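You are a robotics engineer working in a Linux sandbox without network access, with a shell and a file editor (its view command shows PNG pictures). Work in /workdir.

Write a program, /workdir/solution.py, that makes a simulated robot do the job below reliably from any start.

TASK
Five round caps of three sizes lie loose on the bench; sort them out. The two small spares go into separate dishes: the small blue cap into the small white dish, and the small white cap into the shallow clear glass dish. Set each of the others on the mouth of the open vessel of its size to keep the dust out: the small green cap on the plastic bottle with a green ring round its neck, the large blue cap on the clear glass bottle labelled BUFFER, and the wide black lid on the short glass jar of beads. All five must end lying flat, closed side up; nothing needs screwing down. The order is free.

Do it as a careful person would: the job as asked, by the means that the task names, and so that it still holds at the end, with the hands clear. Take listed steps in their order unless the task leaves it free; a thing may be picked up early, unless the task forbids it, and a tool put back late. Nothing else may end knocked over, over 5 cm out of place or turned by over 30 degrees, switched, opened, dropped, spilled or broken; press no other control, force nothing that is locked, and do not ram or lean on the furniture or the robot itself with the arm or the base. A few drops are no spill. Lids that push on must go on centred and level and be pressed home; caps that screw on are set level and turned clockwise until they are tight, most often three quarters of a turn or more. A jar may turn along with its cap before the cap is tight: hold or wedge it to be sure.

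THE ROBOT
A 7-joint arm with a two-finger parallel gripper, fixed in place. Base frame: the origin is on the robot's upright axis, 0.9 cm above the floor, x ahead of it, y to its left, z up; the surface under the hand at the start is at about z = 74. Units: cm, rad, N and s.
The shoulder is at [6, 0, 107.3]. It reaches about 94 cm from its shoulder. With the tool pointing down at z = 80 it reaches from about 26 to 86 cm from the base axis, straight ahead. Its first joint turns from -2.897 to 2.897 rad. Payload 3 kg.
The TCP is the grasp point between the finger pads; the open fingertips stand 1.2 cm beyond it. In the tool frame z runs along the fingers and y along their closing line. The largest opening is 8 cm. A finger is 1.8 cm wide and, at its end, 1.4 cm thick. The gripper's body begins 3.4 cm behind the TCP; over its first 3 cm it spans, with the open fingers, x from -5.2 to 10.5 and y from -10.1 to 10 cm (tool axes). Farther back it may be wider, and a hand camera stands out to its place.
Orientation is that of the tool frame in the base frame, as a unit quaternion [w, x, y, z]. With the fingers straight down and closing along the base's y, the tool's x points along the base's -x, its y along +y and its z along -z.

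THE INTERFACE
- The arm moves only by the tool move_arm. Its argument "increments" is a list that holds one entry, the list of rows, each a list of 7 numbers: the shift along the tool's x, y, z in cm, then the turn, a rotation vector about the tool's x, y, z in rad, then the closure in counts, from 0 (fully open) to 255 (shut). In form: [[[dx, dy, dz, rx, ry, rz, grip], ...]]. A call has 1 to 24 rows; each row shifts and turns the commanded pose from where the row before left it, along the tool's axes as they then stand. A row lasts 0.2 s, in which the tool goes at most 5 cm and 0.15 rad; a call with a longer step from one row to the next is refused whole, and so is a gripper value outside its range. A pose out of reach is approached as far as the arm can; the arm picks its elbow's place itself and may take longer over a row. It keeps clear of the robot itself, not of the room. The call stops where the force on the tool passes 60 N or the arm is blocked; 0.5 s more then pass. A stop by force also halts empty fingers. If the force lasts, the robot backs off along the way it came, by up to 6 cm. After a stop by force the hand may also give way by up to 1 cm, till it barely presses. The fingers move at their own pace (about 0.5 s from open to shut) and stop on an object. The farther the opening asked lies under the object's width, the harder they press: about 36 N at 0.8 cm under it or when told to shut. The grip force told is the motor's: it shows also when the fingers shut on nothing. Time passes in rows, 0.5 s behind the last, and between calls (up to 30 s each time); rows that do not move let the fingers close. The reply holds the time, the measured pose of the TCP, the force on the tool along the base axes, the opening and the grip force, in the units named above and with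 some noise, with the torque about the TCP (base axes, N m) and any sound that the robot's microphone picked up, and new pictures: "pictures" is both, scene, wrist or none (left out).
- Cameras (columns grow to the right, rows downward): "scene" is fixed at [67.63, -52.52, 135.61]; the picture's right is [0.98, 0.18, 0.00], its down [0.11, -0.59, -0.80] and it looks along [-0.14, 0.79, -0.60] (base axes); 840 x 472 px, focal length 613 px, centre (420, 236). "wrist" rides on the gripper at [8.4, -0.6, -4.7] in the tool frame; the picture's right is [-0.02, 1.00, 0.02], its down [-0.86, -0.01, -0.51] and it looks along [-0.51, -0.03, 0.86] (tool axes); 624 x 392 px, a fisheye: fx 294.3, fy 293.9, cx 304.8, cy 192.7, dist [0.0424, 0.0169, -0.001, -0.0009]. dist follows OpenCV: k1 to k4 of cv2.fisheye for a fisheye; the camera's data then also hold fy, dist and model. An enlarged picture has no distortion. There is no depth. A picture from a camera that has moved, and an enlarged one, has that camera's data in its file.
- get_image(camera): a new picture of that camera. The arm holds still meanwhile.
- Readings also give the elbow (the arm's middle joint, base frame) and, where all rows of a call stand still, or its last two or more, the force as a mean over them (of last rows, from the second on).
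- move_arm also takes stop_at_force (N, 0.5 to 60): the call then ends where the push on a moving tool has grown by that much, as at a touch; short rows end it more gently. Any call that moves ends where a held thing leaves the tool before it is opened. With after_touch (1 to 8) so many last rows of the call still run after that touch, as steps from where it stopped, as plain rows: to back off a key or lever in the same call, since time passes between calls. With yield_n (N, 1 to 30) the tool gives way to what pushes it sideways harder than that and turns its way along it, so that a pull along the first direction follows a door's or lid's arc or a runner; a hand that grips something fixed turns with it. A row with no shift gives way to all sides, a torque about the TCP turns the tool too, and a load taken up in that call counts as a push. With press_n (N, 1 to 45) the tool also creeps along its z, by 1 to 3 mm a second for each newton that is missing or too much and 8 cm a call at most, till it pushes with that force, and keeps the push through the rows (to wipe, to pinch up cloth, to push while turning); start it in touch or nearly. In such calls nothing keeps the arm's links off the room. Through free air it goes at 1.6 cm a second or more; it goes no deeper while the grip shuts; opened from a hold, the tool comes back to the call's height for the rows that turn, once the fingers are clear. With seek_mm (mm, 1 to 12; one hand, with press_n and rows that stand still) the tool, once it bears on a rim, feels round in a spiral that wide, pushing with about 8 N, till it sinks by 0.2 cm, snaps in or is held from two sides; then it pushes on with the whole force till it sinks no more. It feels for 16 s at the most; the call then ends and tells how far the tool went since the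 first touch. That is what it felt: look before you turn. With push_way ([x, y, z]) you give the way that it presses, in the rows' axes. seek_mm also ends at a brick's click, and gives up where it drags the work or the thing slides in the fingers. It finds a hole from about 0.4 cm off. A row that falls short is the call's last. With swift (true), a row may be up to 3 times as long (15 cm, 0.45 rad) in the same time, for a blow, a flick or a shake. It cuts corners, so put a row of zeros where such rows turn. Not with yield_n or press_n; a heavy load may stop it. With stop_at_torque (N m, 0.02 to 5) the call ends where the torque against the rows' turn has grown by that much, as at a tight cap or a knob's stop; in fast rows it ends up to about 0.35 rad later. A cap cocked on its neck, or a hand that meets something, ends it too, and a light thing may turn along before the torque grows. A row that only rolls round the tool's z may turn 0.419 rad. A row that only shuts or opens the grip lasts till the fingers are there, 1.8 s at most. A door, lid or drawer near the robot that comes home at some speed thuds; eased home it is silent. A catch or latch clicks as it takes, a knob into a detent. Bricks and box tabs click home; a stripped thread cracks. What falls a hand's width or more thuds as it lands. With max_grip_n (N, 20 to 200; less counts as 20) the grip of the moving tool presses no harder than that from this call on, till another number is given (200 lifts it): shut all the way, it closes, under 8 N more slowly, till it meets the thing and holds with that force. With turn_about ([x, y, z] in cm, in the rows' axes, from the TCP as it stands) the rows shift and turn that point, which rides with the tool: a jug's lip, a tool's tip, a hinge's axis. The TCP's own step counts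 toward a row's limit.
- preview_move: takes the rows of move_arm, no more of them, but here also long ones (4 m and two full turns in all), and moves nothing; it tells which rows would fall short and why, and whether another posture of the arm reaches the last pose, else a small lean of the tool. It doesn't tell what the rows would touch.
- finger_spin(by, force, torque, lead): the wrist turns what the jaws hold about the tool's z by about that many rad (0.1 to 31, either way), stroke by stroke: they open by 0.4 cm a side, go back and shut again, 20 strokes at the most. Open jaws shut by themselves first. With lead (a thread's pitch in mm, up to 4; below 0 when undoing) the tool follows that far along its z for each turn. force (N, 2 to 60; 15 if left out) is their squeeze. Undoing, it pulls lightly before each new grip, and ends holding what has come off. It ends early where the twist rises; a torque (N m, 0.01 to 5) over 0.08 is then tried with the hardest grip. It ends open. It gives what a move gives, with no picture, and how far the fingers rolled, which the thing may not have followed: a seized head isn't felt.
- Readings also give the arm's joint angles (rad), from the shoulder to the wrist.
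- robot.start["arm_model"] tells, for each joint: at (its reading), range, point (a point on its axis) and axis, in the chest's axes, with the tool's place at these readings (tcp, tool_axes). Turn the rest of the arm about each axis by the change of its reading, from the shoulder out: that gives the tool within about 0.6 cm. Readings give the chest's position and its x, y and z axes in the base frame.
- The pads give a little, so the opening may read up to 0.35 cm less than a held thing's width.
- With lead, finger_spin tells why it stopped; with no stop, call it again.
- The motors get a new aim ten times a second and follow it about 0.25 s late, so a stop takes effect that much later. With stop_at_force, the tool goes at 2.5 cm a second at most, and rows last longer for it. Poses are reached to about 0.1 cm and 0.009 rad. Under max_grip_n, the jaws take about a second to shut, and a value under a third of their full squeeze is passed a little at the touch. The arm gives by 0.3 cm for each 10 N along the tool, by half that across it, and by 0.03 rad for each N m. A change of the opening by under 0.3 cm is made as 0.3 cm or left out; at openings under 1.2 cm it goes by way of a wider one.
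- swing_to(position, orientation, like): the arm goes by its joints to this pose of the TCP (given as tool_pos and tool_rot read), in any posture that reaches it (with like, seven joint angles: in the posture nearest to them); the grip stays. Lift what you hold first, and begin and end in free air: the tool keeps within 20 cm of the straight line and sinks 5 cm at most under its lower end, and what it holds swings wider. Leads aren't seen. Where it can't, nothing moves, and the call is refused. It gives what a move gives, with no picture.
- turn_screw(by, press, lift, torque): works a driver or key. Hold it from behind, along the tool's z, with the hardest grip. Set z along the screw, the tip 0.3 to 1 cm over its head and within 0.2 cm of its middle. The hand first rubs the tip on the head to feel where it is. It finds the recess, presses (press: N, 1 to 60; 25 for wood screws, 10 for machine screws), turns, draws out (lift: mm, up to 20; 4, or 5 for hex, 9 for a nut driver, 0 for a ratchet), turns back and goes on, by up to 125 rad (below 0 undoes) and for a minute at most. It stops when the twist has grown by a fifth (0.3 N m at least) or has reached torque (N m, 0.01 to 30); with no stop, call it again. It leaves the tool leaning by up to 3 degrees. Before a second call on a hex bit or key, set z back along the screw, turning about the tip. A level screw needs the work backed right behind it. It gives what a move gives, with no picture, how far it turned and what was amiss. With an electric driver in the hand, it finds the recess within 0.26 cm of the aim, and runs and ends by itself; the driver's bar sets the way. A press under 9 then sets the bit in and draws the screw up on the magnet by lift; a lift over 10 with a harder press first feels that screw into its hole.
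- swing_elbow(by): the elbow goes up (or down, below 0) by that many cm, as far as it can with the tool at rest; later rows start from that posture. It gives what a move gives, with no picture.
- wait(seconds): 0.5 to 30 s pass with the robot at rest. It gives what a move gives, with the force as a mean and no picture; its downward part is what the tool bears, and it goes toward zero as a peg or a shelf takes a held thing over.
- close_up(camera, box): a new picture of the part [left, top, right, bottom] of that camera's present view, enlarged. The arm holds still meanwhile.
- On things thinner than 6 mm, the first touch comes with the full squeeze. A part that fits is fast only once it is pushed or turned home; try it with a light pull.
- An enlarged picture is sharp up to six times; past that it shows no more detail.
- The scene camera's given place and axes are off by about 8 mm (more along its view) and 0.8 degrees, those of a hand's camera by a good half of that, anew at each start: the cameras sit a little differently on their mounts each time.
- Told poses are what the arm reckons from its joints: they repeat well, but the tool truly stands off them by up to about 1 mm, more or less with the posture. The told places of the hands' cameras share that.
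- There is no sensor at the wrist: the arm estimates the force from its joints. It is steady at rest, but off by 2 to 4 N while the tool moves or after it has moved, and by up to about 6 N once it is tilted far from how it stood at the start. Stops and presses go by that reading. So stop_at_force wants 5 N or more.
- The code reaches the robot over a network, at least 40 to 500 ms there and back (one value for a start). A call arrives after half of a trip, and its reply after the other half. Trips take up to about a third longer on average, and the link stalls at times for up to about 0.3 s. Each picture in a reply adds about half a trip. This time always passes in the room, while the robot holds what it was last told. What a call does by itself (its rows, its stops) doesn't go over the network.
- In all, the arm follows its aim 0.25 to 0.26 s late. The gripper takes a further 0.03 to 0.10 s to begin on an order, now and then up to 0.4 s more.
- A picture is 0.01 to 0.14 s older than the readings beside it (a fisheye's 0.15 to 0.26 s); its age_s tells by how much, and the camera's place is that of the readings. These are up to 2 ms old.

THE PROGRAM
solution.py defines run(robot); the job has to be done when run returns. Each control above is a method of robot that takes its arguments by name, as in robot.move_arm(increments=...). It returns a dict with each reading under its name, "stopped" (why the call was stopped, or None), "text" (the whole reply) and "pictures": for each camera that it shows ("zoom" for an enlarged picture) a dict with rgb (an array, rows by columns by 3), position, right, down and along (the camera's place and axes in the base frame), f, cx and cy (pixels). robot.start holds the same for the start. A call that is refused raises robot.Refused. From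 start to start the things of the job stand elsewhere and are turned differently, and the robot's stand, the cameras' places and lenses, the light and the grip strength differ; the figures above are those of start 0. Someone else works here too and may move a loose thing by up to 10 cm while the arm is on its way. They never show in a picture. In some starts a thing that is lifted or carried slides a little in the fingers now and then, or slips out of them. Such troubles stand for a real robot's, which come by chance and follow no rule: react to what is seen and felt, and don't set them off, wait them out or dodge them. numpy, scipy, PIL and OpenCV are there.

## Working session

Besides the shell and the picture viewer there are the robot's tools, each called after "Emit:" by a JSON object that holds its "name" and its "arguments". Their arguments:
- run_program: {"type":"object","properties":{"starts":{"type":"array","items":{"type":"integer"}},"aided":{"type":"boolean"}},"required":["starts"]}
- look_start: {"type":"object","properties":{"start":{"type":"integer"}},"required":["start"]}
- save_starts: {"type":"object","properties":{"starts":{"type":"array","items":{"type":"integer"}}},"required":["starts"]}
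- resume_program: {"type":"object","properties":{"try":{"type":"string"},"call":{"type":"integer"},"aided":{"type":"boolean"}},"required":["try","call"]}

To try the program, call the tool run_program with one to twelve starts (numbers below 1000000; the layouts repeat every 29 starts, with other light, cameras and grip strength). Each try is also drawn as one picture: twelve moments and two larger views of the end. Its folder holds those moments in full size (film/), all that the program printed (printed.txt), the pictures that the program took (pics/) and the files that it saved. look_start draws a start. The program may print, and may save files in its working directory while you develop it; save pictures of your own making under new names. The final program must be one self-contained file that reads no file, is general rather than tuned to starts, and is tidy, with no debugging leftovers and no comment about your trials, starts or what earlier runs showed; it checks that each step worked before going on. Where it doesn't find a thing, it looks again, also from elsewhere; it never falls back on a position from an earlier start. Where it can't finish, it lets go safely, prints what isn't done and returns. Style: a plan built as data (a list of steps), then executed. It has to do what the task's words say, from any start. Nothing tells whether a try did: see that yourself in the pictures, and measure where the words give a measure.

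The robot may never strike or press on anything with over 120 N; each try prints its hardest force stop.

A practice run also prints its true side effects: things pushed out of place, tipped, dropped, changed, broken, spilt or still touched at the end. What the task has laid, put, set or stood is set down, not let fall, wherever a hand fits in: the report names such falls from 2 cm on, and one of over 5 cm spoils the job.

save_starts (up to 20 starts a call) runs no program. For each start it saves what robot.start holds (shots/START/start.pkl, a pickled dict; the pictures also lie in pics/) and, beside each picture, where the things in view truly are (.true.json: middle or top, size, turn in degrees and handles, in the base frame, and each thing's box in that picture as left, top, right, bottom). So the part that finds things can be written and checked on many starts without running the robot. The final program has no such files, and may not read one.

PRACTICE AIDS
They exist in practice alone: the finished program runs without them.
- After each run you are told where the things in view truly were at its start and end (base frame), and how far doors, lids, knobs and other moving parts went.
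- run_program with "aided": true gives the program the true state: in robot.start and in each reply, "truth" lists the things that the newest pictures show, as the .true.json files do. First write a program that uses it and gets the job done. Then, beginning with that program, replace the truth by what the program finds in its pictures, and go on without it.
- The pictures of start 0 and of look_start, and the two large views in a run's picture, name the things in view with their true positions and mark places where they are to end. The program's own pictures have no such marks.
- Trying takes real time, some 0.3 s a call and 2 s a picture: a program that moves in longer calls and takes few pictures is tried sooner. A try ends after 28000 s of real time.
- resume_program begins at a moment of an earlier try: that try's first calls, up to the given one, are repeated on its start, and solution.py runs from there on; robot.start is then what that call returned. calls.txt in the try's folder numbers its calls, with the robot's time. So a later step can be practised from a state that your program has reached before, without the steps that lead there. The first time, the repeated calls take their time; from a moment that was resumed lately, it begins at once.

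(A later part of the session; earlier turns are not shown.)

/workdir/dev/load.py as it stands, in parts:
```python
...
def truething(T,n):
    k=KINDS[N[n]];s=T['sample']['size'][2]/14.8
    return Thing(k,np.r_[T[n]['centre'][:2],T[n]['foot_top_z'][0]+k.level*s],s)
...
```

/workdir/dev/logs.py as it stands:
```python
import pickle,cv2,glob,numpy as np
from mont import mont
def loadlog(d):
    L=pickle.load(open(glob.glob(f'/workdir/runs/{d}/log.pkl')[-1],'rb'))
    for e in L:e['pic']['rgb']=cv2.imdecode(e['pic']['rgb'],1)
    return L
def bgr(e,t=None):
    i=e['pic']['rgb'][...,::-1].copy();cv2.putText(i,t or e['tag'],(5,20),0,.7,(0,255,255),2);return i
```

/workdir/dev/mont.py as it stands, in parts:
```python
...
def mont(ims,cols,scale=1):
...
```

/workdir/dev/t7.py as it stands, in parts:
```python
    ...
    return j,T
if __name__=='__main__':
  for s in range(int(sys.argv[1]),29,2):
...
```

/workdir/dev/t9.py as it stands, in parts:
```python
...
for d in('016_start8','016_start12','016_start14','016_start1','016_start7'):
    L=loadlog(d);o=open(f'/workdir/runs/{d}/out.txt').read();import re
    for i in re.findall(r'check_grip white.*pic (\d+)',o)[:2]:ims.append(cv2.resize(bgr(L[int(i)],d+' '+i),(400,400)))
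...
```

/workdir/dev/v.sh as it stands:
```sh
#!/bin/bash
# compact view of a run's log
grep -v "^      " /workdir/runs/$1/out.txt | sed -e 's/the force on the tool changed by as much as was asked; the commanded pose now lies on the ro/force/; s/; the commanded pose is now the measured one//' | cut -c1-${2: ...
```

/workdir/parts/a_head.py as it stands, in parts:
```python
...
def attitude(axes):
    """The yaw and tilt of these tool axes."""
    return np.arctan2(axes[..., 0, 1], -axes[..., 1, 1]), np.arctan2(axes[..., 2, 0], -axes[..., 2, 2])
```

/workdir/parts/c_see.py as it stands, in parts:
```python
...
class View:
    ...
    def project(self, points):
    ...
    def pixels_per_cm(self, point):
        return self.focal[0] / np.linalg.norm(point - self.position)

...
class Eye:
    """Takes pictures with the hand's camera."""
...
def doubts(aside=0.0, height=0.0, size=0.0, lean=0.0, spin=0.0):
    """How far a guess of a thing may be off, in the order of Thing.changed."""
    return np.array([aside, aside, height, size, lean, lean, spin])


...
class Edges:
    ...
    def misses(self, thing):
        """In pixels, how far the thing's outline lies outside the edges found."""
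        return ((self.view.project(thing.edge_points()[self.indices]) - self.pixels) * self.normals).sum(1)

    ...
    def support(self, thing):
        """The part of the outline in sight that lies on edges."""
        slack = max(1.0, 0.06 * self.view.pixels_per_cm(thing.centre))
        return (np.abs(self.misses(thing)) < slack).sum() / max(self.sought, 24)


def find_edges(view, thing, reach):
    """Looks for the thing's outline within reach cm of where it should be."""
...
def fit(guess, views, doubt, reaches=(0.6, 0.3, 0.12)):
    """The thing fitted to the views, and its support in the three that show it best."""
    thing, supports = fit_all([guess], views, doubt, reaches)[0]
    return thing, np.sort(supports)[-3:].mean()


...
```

```bash
cd /workdir/dev && cat > t12.py <<'EOF'
exec(open('load.py').read())
import re
class A:pass
def view_of(e,held=None):
    a=A();a.arm=A();a.arm.pose=e['tool'];a.arm.width=e['width'];a.mount=e['mount']
    return Eye.view_of(a,e['pic'],held)
def draw2(v,t,txt='',size=300):
    im=v.rgb[...,::-1].astype(np.uint8).copy();e=find_edges(v,t,.12);m=e.misses(t)
    c=v.project(t.centre);h=t.radius*1.6*v.pixels_per_cm(t.centre);k=size/2/h
    M=np.array([[k,0,size/2-k*c[0]],[0,k,size/2-k*c[1]]]);im=cv2.warpAffine(im,M,(size,size),flags=cv2.INTER_AREA)
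    f=lambda p:tuple(int(x) for x in np.round((M@np.r_[p,1])*16).clip(-1e6,1e6))
    for p,d in zip(e.pixels,m):cv2.circle(im,f(p),20,(0,255,0) if abs(d)<.06*v.pixels_per_cm(t.centre) else (0,0,255),-1,cv2.LINE_AA,4)
    cv2.putText(im,txt+' %.2f'%e.support(t),(5,15),0,.45,(0,255,255),1);return im
if __name__=='__main__':
  ims=[]
  for d in sorted(glob.glob('/workdir/runs/016*')+glob.glob('/workdir/runs/01[35]*')):
    d=d.split('/')[-1]
    try:L=loadlog(d)
    except Exception:continue
    seen=set()
    for l in open(f'/workdir/runs/{d}/out.txt'):
        m=re.match(r'\s+check_grip (\w+) .* tilt (\d+) .* pic (\d+)',l)
        if not m or int(m[2])>2:continue
        n,i=m[1],int(m[3]);e=L[i];t=truething(e['T'],n);t=replace(t,centre=np.array(e['T'][n]['centre'],float));v=view_of(e)
        o=f'{d} {n:5s} {i:3d} tilt {np.degrees(attitude(e["tool"][1])[1]):.0f}'
        for sh in ((0,0,0),(0,0,.4),(.3,0,0)):
            g=replace(t,centre=t.centre-e['tool'][1]@np.array(sh))
            s,sup=fit(g,[v],doubts(aside=.3,height=.3),(.6,.4,.25,.12));o+=f' | {(s.centre-t.centre)} {sup:.2f}'
            if sh==(0,0,0) and (sup<.9 or n=='white'):ims.append(draw2(v,s,f'{d} {i}'))
        print(o)
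  cv2.imwrite('m1.png',mont(ims[:20],5))
EOF
python3 t12.py
```

```text
016_start1 blue   27 tilt 20 | [ 0.01  0.06 -0.08] 1.00 | [ 0.01  0.06 -0.08] 1.00 | [ 0.01  0.06 -0.08] 1.00
016_start1 blue   31 tilt 20 | [-0.07  0.01 -0.04] 1.00 | [-0.07  0.01 -0.04] 1.00 | [-0.07  0.01 -0.05] 1.00
016_start1 white  37 tilt 35 | [ 0.02 -0.02 -0.08] 1.00 | [ 0.02 -0.02 -0.08] 0.99 | [ 0.02 -0.02 -0.08] 1.00
016_start1 white  41 tilt 34 | [ 0.   -0.09  0.03] 0.80 | [ 0.05 -0.02  0.26] 0.80 | [-0.   -0.09  0.02] 0.76
016_start1 white  64 tilt 34 | [-0.    0.05 -0.03] 0.94 | [-0.    0.05 -0.03] 0.91 | [-0.    0.05 -0.04] 0.94
016_start1 large  69 tilt 35 | [-0.09 -0.04 -0.03] 0.98 | [-0.09 -0.04 -0.03] 0.98 | [-0.09 -0.04 -0.04] 0.96
016_start1 large  73 tilt 35 | [ 0.04 -0.04 -0.03] 0.98 | [ 0.04 -0.04 -0.03] 0.98 | [ 0.04 -0.04 -0.03] 0.98
016_start1 green  79 tilt 20 | [-0.02  0.03 -0.02] 1.00 | [-0.02  0.03 -0.02] 1.00 | [-0.02  0.03 -0.02] 0.98
016_start1 green  83 tilt 20 | [-0.   -0.08 -0.07] 0.98 | [ 0.   -0.08 -0.07] 0.95 | [-0.   -0.08 -0.07] 1.00
016_start1 white 112 tilt 35 | [-0.01  0.01 -0.03] 0.97 | [-0.01  0.01 -0.03] 0.97 | [-0.01 -0.03 -0.09] 0.97
016_start1 white 116 tilt 35 | [-0.02 -0.03  0.09] 0.78 | [-0.01 -0.03  0.1 ] 0.81 | [-0.03 -0.04  0.05] 0.76
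016_start1 lid   122 tilt 20 | [-0.03 -0.05 -0.02] 1.00 | [-0.03 -0.05 -0.02] 1.00 | [-0.03 -0.05 -0.02] 1.00
016_start1 lid   126 tilt 20 | [ 0.   -0.12 -0.06] 0.94 | [ 0.   -0.11 -0.06] 0.94 | [ 0.   -0.12 -0.06] 0.94
016_start12 blue   27 tilt 20 | [-0.01 -0.07 -0.05] 1.00 | [-0.01 -0.07 -0.05] 0.98 | [-0.01 -0.07 -0.05] 0.98
016_start12 blue   31 tilt 20 | [ 0.01  0.01 -0.07] 0.96 | [ 0.01  0.01 -0.07] 0.94 | [ 0.01  0.01 -0.07] 0.96
016_start12 white  37 tilt 20 | [-0.05 -0.04 -0.1 ] 0.93 | [-0.05 -0.04 -0.1 ] 0.93 | [-0.05 -0.04 -0.1 ] 0.93
016_start12 lid    65 tilt 20 | [ 0.01  0.03 -0.14] 1.00 | [ 0.01  0.03 -0.13] 0.98 | [ 0.01  0.03 -0.14] 0.98
016_start12 lid    69 tilt 20 | [ 0.04  0.03 -0.07] 0.88 | [ 0.03  0.04 -0.06] 0.92 | [ 0.04  0.03 -0.07] 0.90
016_start12 large  75 tilt 20 | [-0.06  0.03 -0.02] 0.98 | [-0.07  0.03 -0.02] 0.98 | [-0.06  0.03 -0.03] 0.98
016_start12 large  79 tilt 20 | [-0.02 -0.02 -0.04] 0.96 | [-0.02 -0.02 -0.04] 0.96 | [-0.02 -0.02 -0.04] 0.94
016_start12 green  85 tilt 40 | [-0.01  0.05 -0.18] 0.84 | [ 0.06 -0.06  0.34] 0.43 | [ 0.05 -0.02 -0.36] 0.62
016_start12 green  89 tilt 40 | [ 0.02 -0.04 -0.09] 0.74 | [-0.14 -0.05  0.36] 0.49 | [-0.12 -0.04 -0.36] 0.64
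016_start14 blue   27 tilt 20 | [-0.03 -0.   -0.  ] 0.98 | [-0.03 -0.   -0.  ] 1.00 | [-0.02 -0.   -0.  ] 0.96
016_start14 blue   31 tilt 20 | [-0.08 -0.06  0.02] 0.98 | [-0.07 -0.06  0.02] 1.00 | [-0.07 -0.06  0.02] 0.96
016_start14 white  37 tilt 20 | [-0.06  0.06 -0.  ] 0.94 | [-0.06  0.06 -0.  ] 0.94 | [-0.06  0.06 -0.  ] 0.94
016_start14 lid    62 tilt 20 | [-0.06  0.05 -0.1 ] 0.96 | [-0.06  0.05 -0.1 ] 0.96 | [-0.06  0.05 -0.1 ] 0.96
016_start14 lid    66 tilt 20 | [-0.06  0.02 -0.06] 0.88 | [-0.06  0.02 -0.06] 0.88 | [-0.06  0.02 -0.06] 0.85
016_start14 large  72 tilt 20 | [0.03 0.04 0.03] 0.88 | [0.03 0.04 0.03] 0.90 | [0.03 0.04 0.03] 0.88
016_start14 large  76 tilt 20 | [-0.05  0.04 -0.03] 0.94 | [-0.04  0.04 -0.02] 0.96 | [-0.05  0.04 -0.03] 0.92
016_start14 green  82 tilt 20 | [-0.09  0.06 -0.  ] 1.00 | [-0.09  0.06 -0.  ] 1.00 | [-0.09  0.06 -0.  ] 1.00
016_start14 green  86 tilt 20 | [-0.1   0.03 -0.03] 0.98 | [-0.1   0.03 -0.03] 0.98 | [-0.1   0.03 -0.04] 0.98
016_start2 blue   27 tilt 12 | [0.04 0.06 0.09] 1.00 | [0.04 0.06 0.1 ] 0.98 | [0.04 0.06 0.09] 1.00
016_start2 lid    68 tilt 20 | [ 0.05  0.01 -0.01] 0.19 | [0.38 0.13 0.52] 0.21 | [ 0.27  0.04 -0.15] 0.22
016_start2 large  93 tilt 20 | [-0.    0.04 -0.01] 0.06 | [-0.45  0.22  0.58] 0.25 | [-0.34  0.03 -0.06] 0.04
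016_start2 large  97 tilt 20 | [ 0.05 -0.1  -0.04] 0.08 | [-0.15 -0.11  0.39] 0.04 | [-0.3   0.08 -0.1 ] 0.06
016_start2 green 103 tilt 20 | [-0.06  0.07 -0.07] 0.08 | [-0.11 -0.31  0.49] 0.12 | [-0.06 -0.33 -0.05] 0.08
016_start2 green 107 tilt 20 | [0. 0. 0.] 0.00 | [-0.14 -0.    0.38] 0.00 | [-0.28 -0.   -0.1 ] 0.00
016_start2 blue  154 tilt 20 | [-0.07 -0.11 -0.01] 0.96 | [-0.08 -0.11 -0.01] 1.00 | [-0.08 -0.11 -0.01] 1.00
016_start2 blue  158 tilt 20 | [-0.07 -0.06 -0.04] 0.96 | [-0.07 -0.06 -0.04] 0.96 | [-0.07 -0.06 -0.04] 1.00
016_start2 lid   204 tilt 20 | [-0.07 -0.09 -0.04] 0.96 | [-0.07 -0.09 -0.04] 0.98 | [-0.07 -0.09 -0.04] 0.96
016_start2 lid   301 tilt 20 | [ 0.01 -0.03 -0.02] 0.98 | [ 0.01 -0.03 -0.02] 1.00 | [ 0.01 -0.03 -0.02] 0.98
016_start2 lid   350 tilt 20 | [ 0.06 -0.01 -0.02] 1.00 | [ 0.06 -0.01 -0.02] 0.98 | [ 0.06 -0.01 -0.02] 0.98
016_start2 lid   354 tilt 20 | [-0.06  0.05  0.03] 0.85 | [-0.07  0.05  0.03] 0.85 | [-0.07  0.05  0.03] 0.91
016_start7 blue   27 tilt 20 | [-0.06 -0.05 -0.06] 1.00 | [-0.06 -0.05 -0.06] 1.00 | [-0.07 -0.05 -0.07] 1.00
016_start7 blue   31 tilt 20 | [-0.02 -0.03 -0.01] 1.00 | [-0.02 -0.03 -0.01] 1.00 | [-0.02 -0.03 -0.01] 1.00
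016_start7 white  37 tilt 50 | [ 0.03 -0.06 -0.  ] 0.93 | [ 0.03 -0.06  0.  ] 0.91 | [-0.   -0.05 -0.1 ] 0.86
016_start7 white  41 tilt 50 | [ 0.04  0.02 -0.03] 0.98 | [ 0.03  0.02 -0.08] 0.98 | [ 0.03  0.02 -0.08] 1.00
016_start7 lid    47 tilt 20 | [-0.04 -0.02 -0.02] 0.96 | [-0.04 -0.02 -0.02] 0.98 | [-0.04 -0.02 -0.02] 1.00
016_start7 lid    51 tilt 20 | [-0.   -0.04 -0.02] 0.92 | [-0.   -0.04 -0.02] 0.90 | [-0.01 -0.04 -0.02] 0.90
016_start7 large  57 tilt 20 | [-0.02  0.04  0.01] 0.96 | [-0.02  0.04  0.01] 0.94 | [-0.02  0.04  0.01] 0.96
016_start7 large  61 tilt 20 | [-0.03 -0.05  0.  ] 0.92 | [-0.01 -0.05  0.02] 0.96 | [-0.03 -0.05 -0.  ] 0.88
016_start7 green  67 tilt 20 | [ 0.03 -0.04 -0.1 ] 1.00 | [ 0.03 -0.04 -0.1 ] 0.98 | [ 0.03 -0.04 -0.1 ] 1.00
016_start7 green  71 tilt 20 | [-0.03 -0.02  0.01] 0.95 | [-0.03 -0.02  0.01] 0.95 | [-0.03 -0.02  0.  ] 0.98
016_start8 blue   27 tilt 20 | [-0.05 -0.06  0.07] 1.00 | [-0.05 -0.05  0.07] 1.00 | [-0.05 -0.06  0.06] 1.00
016_start8 blue   31 tilt 20 | [-0.04 -0.08 -0.  ] 1.00 | [-0.04 -0.08 -0.  ] 1.00 | [-0.04 -0.08 -0.  ] 1.00
016_start8 white  37 tilt 20 | [-0.   -0.04  0.02] 0.97 | [ 0.   -0.04  0.02] 0.99 | [-0.   -0.04  0.02] 0.97
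016_start8 white  41 tilt 20 | [ 0.08 -0.08 -0.01] 0.99 | [ 0.08 -0.08 -0.  ] 0.96 | [ 0.08 -0.08 -0.01] 0.99
016_start8 lid    64 tilt 40 | [-0.11 -0.05 -0.1 ] 0.98 | [-0.11 -0.05 -0.1 ] 1.00 | [-0.11 -0.05 -0.11] 1.00
016_start8 lid    68 tilt 40 | [ 0.05 -0.1  -0.12] 0.94 | [ 0.05 -0.1  -0.12] 0.98 | [ 0.05 -0.1  -0.12] 0.96
016_start8 large  74 tilt 20 | [ 0.04 -0.03  0.03] 0.94 | [ 0.04 -0.03  0.03] 0.98 | [ 0.04 -0.03  0.03] 0.98
016_start8 large  78 tilt 20 | [ 0.01 -0.03  0.07] 0.96 | [ 0.01 -0.03  0.07] 0.98 | [ 0.01 -0.03  0.06] 0.98
016_start8 green  84 tilt 20 | [ 0.02 -0.03  0.05] 1.00 | [ 0.02 -0.03  0.05] 1.00 | [ 0.02 -0.03  0.05] 1.00
016_start8 green  88 tilt 20 | [-0.   -0.06  0.01] 1.00 | [-0.   -0.06  0.01] 0.98 | [-0.   -0.06  0.01] 1.00
```

View /workdir/dev/m1.png

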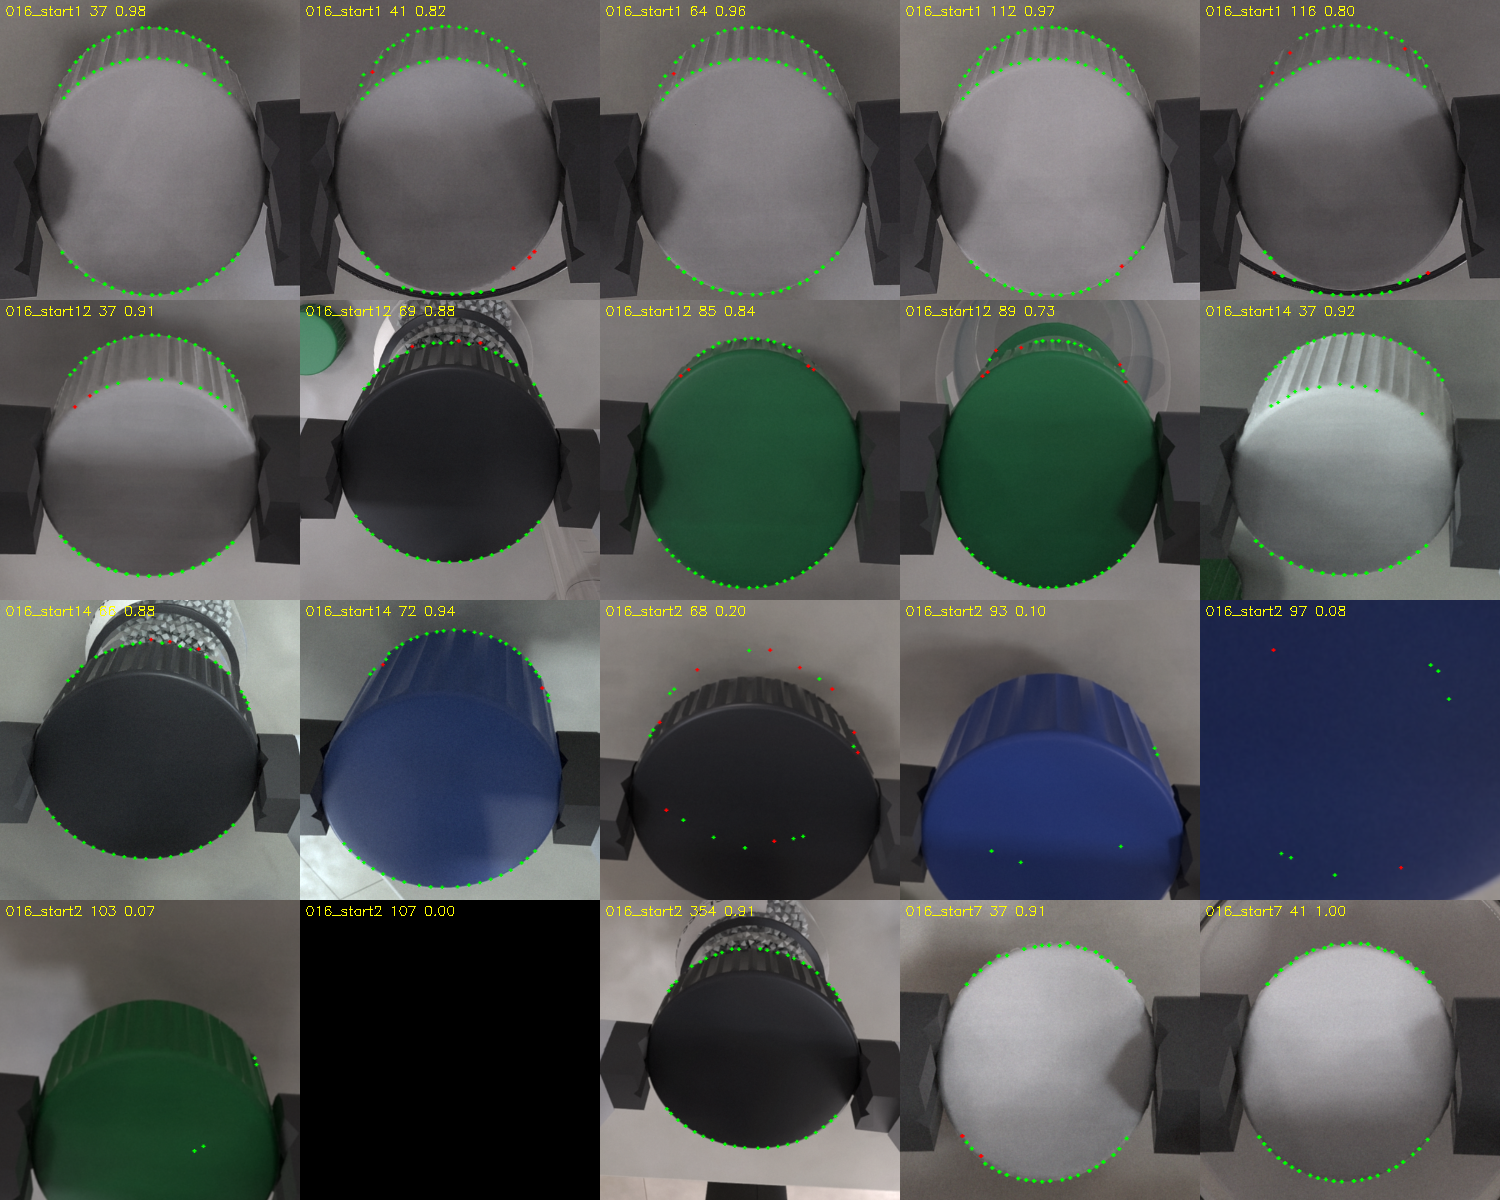

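```bash
cd /workdir && dev/v.sh 016_start2 150 | grep -vE "^confirm|best_fit|withdraw|choose_grip|go_over|let_go" | sed -n 1,125p
```

```text
   survey mount [ 0.3   0.35 -0.21] [0.35 0.27 0.51] bench 84.21 scale 1.109 missing []
take blue dish | t=94 call 87 pic 24
   pinpoint blue [ 58.3  -20.19  85.1 ] s=1.106 lean=0.0 err [-0.    0.11] z 0.10 tilt 0 sup [1.] pic 25 hollow 0.44
   TRUTH MOVED dish [63.8, -15.0, 85.3] [67.5, -18.8, 85.3] 0
   pinpoint blue [ 58.3  -20.19  85.04] s=1.109 lean=0.0 err [0.   0.11] z 0.04 tilt 0 sup [0.99 0.92] pic 26 hollow 0.38
   check_grip blue [ 58.21 -20.26  87.03] s=1.109 lean=0.2 err [0.01 0.04] z 0.13 tilt 0 local [-0.09  0.    1.39] level 11.8 w 3.58 sup 0.98 pic 27
put blue dish | t=147 call 106 pic 28
Step 'put small blue cap' failed: the white dish is no longer where it was seen
take white petri | t=155 call 113 pic 30
   TRUTH MOVED green [59.3, 19.0, 85.0] [54.2, 16.7, 85.0] 0
   STOP stopped in row 5: the held thing left the tool [59.09, 20.38, 113.11] [1.1, -0.5, 2.3] 1.22
Step 'take small white cap' failed: stopped in row 5: the held thing left the tool
take lid jar | t=214 call 172 pic 44
   survey mount [ 0.3   0.35 -0.21] [0.35 0.27 0.51] bench 84.21 scale 1.109 missing []
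   pinpoint lid [53.83 -7.89 84.93] s=1.109 lean=0.0 err [0.03 0.11] z 0.03 tilt 0 sup [1.] pic 66 hollow 0.71
   pinpoint lid [53.83 -7.89 84.93] s=1.109 lean=0.0 err [0.03 0.11] z 0.03 tilt 0 sup [1.   0.67] pic 67 hollow 0.67
   check_grip lid [53.8  -7.95 87.  ] s=1.109 lean=0.1 err [0.   0.05] z 2.10 tilt 0 local [-0.15  0.    0.86] level 20.2 w 5.6 sup 0.98 pic 68
put lid jar | t=344 call 276 pic 69
   STOP stopped in row 10: the held thing left the tool [53.86, -7.97, 107.04] [-1.8, -2.2, -0.7] 2.18
Step 'put black lid' failed: stopped in row 10: the held thing left the tool
take large buffer | t=348 call 277 pic 69
   survey mount [ 0.3   0.35 -0.21] [0.35 0.27 0.51] bench 84.21 scale 1.109 missing []
   pinpoint large [60.38  8.61 85.55] s=1.108 lean=0.0 err [-0.02  0.01] z 0.05 tilt 0 sup [1.] pic 91 hollow 0.51
   pinpoint large [60.38  8.61 85.58] s=1.107 lean=0.0 err [-0.02  0.01] z 0.08 tilt 0 sup [1.   0.83] pic 92 hollow 0.45
   check_grip large [60.42  8.66 87.62] s=1.107 lean=0.0 err [0.02 0.06] z 2.12 tilt 0 local [-0.19 -0.04  0.96] level 20.0 w 4.83 sup 0.98 pic 93
put large buffer | t=487 call 383 pic 94
   pinpoint buffer [76.82 10.52 98.39] s=1.110 lean=0.0 err [-0.08  0.02] z 0.03 tilt 0 sup [0.96] pic 95
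   pinpoint buffer [76.82 10.52 98.35] s=1.113 lean=0.0 err [-0.08  0.02] z -0.02 tilt 0 sup [0.96 0.96] pic 96
   check_grip large [ 76.88  10.62 100.83] s=1.107 lean=1.3 err [16.48  2.02] z 15.33 tilt 0 local [-0.2  -0.01  1.26] level 21.0 w 4.83 sup 0.96 pic 
   STOP stopped in row 16: the force on the tool changed by as much as was asked; the commanded pose now lies on the r [76.68, 10.48, 99.44] [1.6, -0.
   feel True 1.38
   clings False sup 0.15 truth {'centre': [60.4, 8.6, 85.5], 'tilt': 0}
take green sample | t=519 call 409 pic 100
   pinpoint green [54.19 16.8  85.11] s=1.104 lean=0.0 err [-0.01  0.1 ] z 0.11 tilt 0 sup [0.99] pic 101 hollow 0.53
   pinpoint green [54.19 16.8  85.13] s=1.104 lean=0.0 err [-0.01  0.1 ] z 0.13 tilt 0 sup [1.   0.99] pic 102 hollow 0.51
   check_grip green [54.22 16.73 87.15] s=1.104 lean=0.0 err [0.02 0.03] z 2.15 tilt 0 local [-0.23 -0.    0.93] level 19.9 w 3.65 sup 0.98 pic 103
put green sample | t=559 call 429 pic 104
   pinpoint sample [70.41 33.93 98.98] s=1.109 lean=0.0 err [ 0.01 -0.07] z 0.08 tilt 0 sup [1.] pic 105
   pinpoint sample [70.41 33.93 98.98] s=1.109 lean=0.0 err [ 0.01 -0.07] z 0.07 tilt 0 sup [1. 1.] pic 106
   check_grip green [ 70.4   33.95 103.  ] s=1.104 lean=0.2 err [16.2  17.25] z 18.00 tilt 0 local [-0.25 -0.    0.96] level 19.9 w 3.65 sup 0.98 pic 
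   STOP stopped in row 13: the force on the tool changed by as much as was asked; the commanded pose now lies on the r [70.44, 33.91, 101.57] [0.5, -0
   feel True 0.90
   clings False sup 0.48 truth {'centre': [54.2, 16.7, 85.0], 'tilt': 0}
   survey mount [ 0.3   0.35 -0.21] [0.35 0.27 0.51] bench 84.21 scale 1.109 missing []
take blue dish | t=694 call 545 pic 132
   pinpoint blue [78.51 29.56 85.21] s=1.109 lean=0.0 err [-1.69  0.86] z -1.99 tilt 126 sup [1.] pic 133 hollow 8.01
   pinpoint blue [78.49 29.55 85.21] s=1.110 lean=0.0 err [-1.71  0.85] z -1.99 tilt 126 sup [0.99] pic 135 hollow 8.23
   pinpoint blue [78.49 29.55 85.16] s=1.111 lean=0.0 err [-1.71  0.85] z -2.04 tilt 126 sup [1.   0.99] pic 136 hollow 9.98
   TRUTH MOVED lid [53.8, -8.0, 84.9] [62.7, -3.5, 84.9] 180
   check_grip blue [78.51 29.5  87.07] s=1.111 lean=0.0 err [0.01 0.  ] z 0.17 tilt 180 local [-0.32 -0.01  1.04] level 29.7 w 3.65 sup 0.98 pic 137
lay_aside  | t=739 call 571 pic 138
   check_grip blue [54.88 11.63 87.41] s=1.111 lean=0.2 err [-0.02 -0.07] z 0.11 tilt 180 local [-0.32 -0.03  1.03] level 29.7 w 3.65 sup 1.00 pic 139
   STOP stopped in row 18: the force on the tool changed by as much as was asked; the commanded pose now lies on the r [55.03, 11.34, 86.14] [1.4, -1.
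   feel True 1.88
   clings False sup 0.20 truth {'centre': [55.0, 11.6, 85.0], 'tilt': 180}
   pinpoint blue [54.92 11.68 85.04] s=1.112 lean=0.0 err [-0.08  0.08] z 0.04 tilt 180 sup [0.92] pic 142 hollow 9.21
   pinpoint blue [54.93 11.62 85.08] s=1.107 lean=0.0 err [-0.07  0.02] z 0.08 tilt 180 sup [0.61 1.  ] pic 143 hollow 8.96
   check_grip blue [54.91 11.72 87.04] s=1.107 lean=0.0 err [-0.09  0.02] z 0.14 tilt 180 local [-0.55 -0.06  0.88] level 52.9 w 3.62 sup 1.00 pic 144
tip_over  | t=808 call 606 pic 145
   STOP stopped in row 19: the force on the tool changed by as much as was asked; the commanded pose now lies on the r [54.54, 11.82, 86.57] [0.8, -0.
   feel True 2.03
   clings False sup 0.03 truth {'centre': [54.0, 12.4, 86.0], 'tilt': 90}
   pinpoint blue [54.01 12.64 86.06] s=1.109 lean=90.0 err [0.01 0.04] z 0.06 tilt 90 sup [1.] pic 147 hollow 0.38
   pinpoint blue [53.99 12.65 86.21] s=1.104 lean=90.0 err [-0.01  0.05] z 0.21 tilt 90 sup [0.99 0.83] pic 148 hollow 0.45
   check_grip blue [54.   12.63 88.18] s=1.104 lean=90.0 err [-0.1  -0.07] z 0.18 tilt 90 local [-0.13  0.    0.59] level -37.0 w 3.65 sup 0.29 pic 14
tip_over  | t=852 call 631 pic 150
   STOP stopped in row 3: force [53.62, 12.77, 85.75] [1.6, -0.4, 0.6] 3.65
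   feel True 3.48
   clings False sup 0.26 truth {'centre': [53.2, 13.0, 85.0], 'tilt': 0}
   pinpoint blue [53.18 13.08 85.04] s=1.105 lean=0.0 err [-0.02  0.08] z 0.04 tilt 0 sup [0.99] pic 152 hollow 0.53
   pinpoint blue [53.18 13.08 85.07] s=1.104 lean=0.0 err [-0.02  0.08] z 0.07 tilt 0 sup [1.   0.94] pic 153 hollow 0.47
   check_grip blue [53.12 12.96 86.98] s=1.104 lean=0.0 err [-0.08 -0.04] z 0.08 tilt 0 local [-0.4   0.03  1.36] level 20.4 w 3.62 sup 1.00 pic 154
put blue dish | t=906 call 658 pic 155
   pinpoint dish [ 67.47 -18.71  86.39] s=1.111 lean=0.0 err [-0.03  0.09] z -0.10 tilt 0 sup [0.99] pic 156
   pinpoint dish [ 67.47 -18.71  86.51] s=1.106 lean=0.0 err [-0.03  0.09] z 0.02 tilt 0 sup [0.99 0.81] pic 157
   check_grip blue [ 67.47 -18.61  88.94] s=1.104 lean=0.3 err [-0.03 -0.01] z 0.04 tilt 0 local [-0.4  -0.01  1.4 ] level 20.4 w 3.62 sup 0.96 pic 15
   clings False sup 0.10 truth {'centre': [67.5, -18.7, 85.4], 'tilt': 0}
take white petri | t=943 call 684 pic 161
Step 'take small white cap' failed: there is no room or reach for the hand
take lid jar | t=944 call 685 pic 161
   survey mount [ 0.3   0.35 -0.21] [0.35 0.27 0.51] bench 84.21 scale 1.109 missing []
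   pinpoint lid [62.74 -3.46 84.88] s=1.114 lean=0.0 err [0.04 0.04] z -0.02 tilt 180 sup [0.9] pic 183 hollow 9.12
   pinpoint lid [62.74 -3.46 84.88] s=1.114 lean=0.0 err [0.04 0.04] z -0.02 tilt 180 sup [0.89] pic 185 hollow 9.18
   pinpoint lid [62.66 -3.49 84.89] s=1.117 lean=0.0 err [-0.04  0.01] z -0.01 tilt 180 sup [0.44 1.  ] pic 186 hollow 13.71
   check_grip lid [62.64 -3.39 86.84] s=1.117 lean=0.1 err [-0.06  0.01] z 0.04 tilt 180 local [-0.51 -0.06  0.84] level 50.2 w 5.54 sup 1.00 pic 187
lay_aside  | t=1097 call 798 pic 188
   check_grip lid [54.96  9.8  88.28] s=1.117 lean=0.2 err [-0.04 -0.1 ] z -0.02 tilt 178 local [-0.45 -0.02  0.95] level 50.2 w 5.5 sup 1.00 pic 189
   STOP stopped in row 24: the force on the tool changed by as much as was asked; the commanded pose now lies on the r [54.81, 9.33, 85.91] [4.3, 0.4,
   feel True 2.87
   clings False sup 0.25 truth {'centre': [55.0, 9.8, 84.9], 'tilt': 180}
   pinpoint lid [55.03  9.85 85.  ] s=1.111 lean=0.0 err [0.03 0.05] z 0.10 tilt 180 sup [0.85] pic 192 hollow 14.69
   pinpoint lid [55.03  9.84 85.  ] s=1.110 lean=0.0 err [0.03 0.04] z 0.10 tilt 180 sup [0.83 1.  ] pic 193 hollow 12.84
   check_grip lid [55.03  9.85 87.  ] s=1.110 lean=0.1 err [0.03 0.05] z 0.10 tilt 180 local [-0.5  -0.04  0.87] level 53.1 w 5.5 sup 1.00 pic 194
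tip_over  | t=1174 call 834 pic 195
   STOP stopped in row 12: the force on the tool changed by as much as was asked; the commanded pose now lies on the r [55.26, 10.21, 87.42] [2.6, -0.
   feel True 1.08
   clings False sup 0.11 truth {'centre': [56.0, 11.1, 86.9], 'tilt': 93}
   pinpoint lid [55.77 11.05 87.02] s=1.105 lean=90.0 err [0.07 0.05] z 0.02 tilt 90 sup [0.97] pic 197 hollow 0.68
   pinpoint lid [55.77 11.03 86.96] s=1.108 lean=90.0 err [0.07 0.03] z -0.04 tilt 90 sup [0.96 0.82] pic 198 hollow 0.64
   check_grip lid [55.72 11.04 88.92] s=1.108 lean=90.0 err [-0.08  0.04] z 0.02 tilt 90 local [-0.16  0.08  0.54] level -37.0 w 5.57 sup 0.33 pic 199
tip_over  | t=1216 call 859 pic 200
   STOP stopped in row 8: force [55.88, 11.38, 85.86] [2.8, -1.0, 2.7] 5.57
   feel True 4.20
   clings False sup 0.33 truth {'centre': [56.0, 12.1, 84.9], 'tilt': 0}
   pinpoint lid [56.05 12.15 84.99] s=1.102 lean=0.0 err [0.05 0.05] z 0.09 tilt 0 sup [1.] pic 202 hollow 0.56
   pinpoint lid [56.04 12.15 85.11] s=1.098 lean=0.0 err [0.04 0.05] z 0.21 tilt 0 sup [0.97 0.79] pic 203 hollow 1.37
   check_grip lid [56.02 12.12 86.9 ] s=1.098 lean=0.0 err [-0.08  0.02] z 0.10 tilt 0 local [-0.26 -0.01  1.11] level 20.0 w 5.57 sup 0.98 pic 204
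put lid jar | t=1268 call 886 pic 205
   STOP stopped in row 5: the held thing left the tool [56.87, 10.3, 107.11] [3.1, 1.0, 0.7] 2.18
Step 'put black lid' failed: stopped in row 5: the held thing left the tool
   survey mount [ 0.3   0.35 -0.21] [0.35 0.27 0.51] bench 84.21 scale 1.109 missing []
take white petri | t=1382 call 986 pic 229
Step 'take small white cap' failed: there is no room or reach for the hand
take lid jar | t=1394 call 987 pic 229
   survey mount [ 0.3   0.35 -0.21] [0.35 0.27 0.51] bench 84.21 scale 1.109 missing []
   pinpoint lid [54.61  9.   84.93] s=1.106 lean=0.0 err [ 0.01 -0.  ] z 0.03 tilt 0 sup [0.99] pic 251 hollow 0.75
   pinpoint lid [54.61  8.99 84.97] s=1.105 lean=0.0 err [ 0.01 -0.01] z 0.07 tilt 0 sup [0.99 0.94] pic 252 hollow 0.56
Step 'take black lid' failed: the black lid is not in the fingers
   STOP stopped in row 1: the held thing left the tool [54.73, 8.89, 88.21] [1.7, -0.2, 0.3] 0.0
Step 'confirm small green cap' failed: stopped in row 1: the held thing left the tool
   survey mount [ 0.3   0.35 -0.21] [0.35 0.27 0.51] bench 84.21 scale 1.109 missing []
take white petri | t=1633 call 1187 pic 277
Step 'take small white cap' failed: there is no room or reach for the hand
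take lid jar | t=1643 call 1188 pic 277
   survey mount [ 0.3   0.35 -0.21] [0.35 0.27 0.51] bench 84.21 scale 1.109 missing []
```

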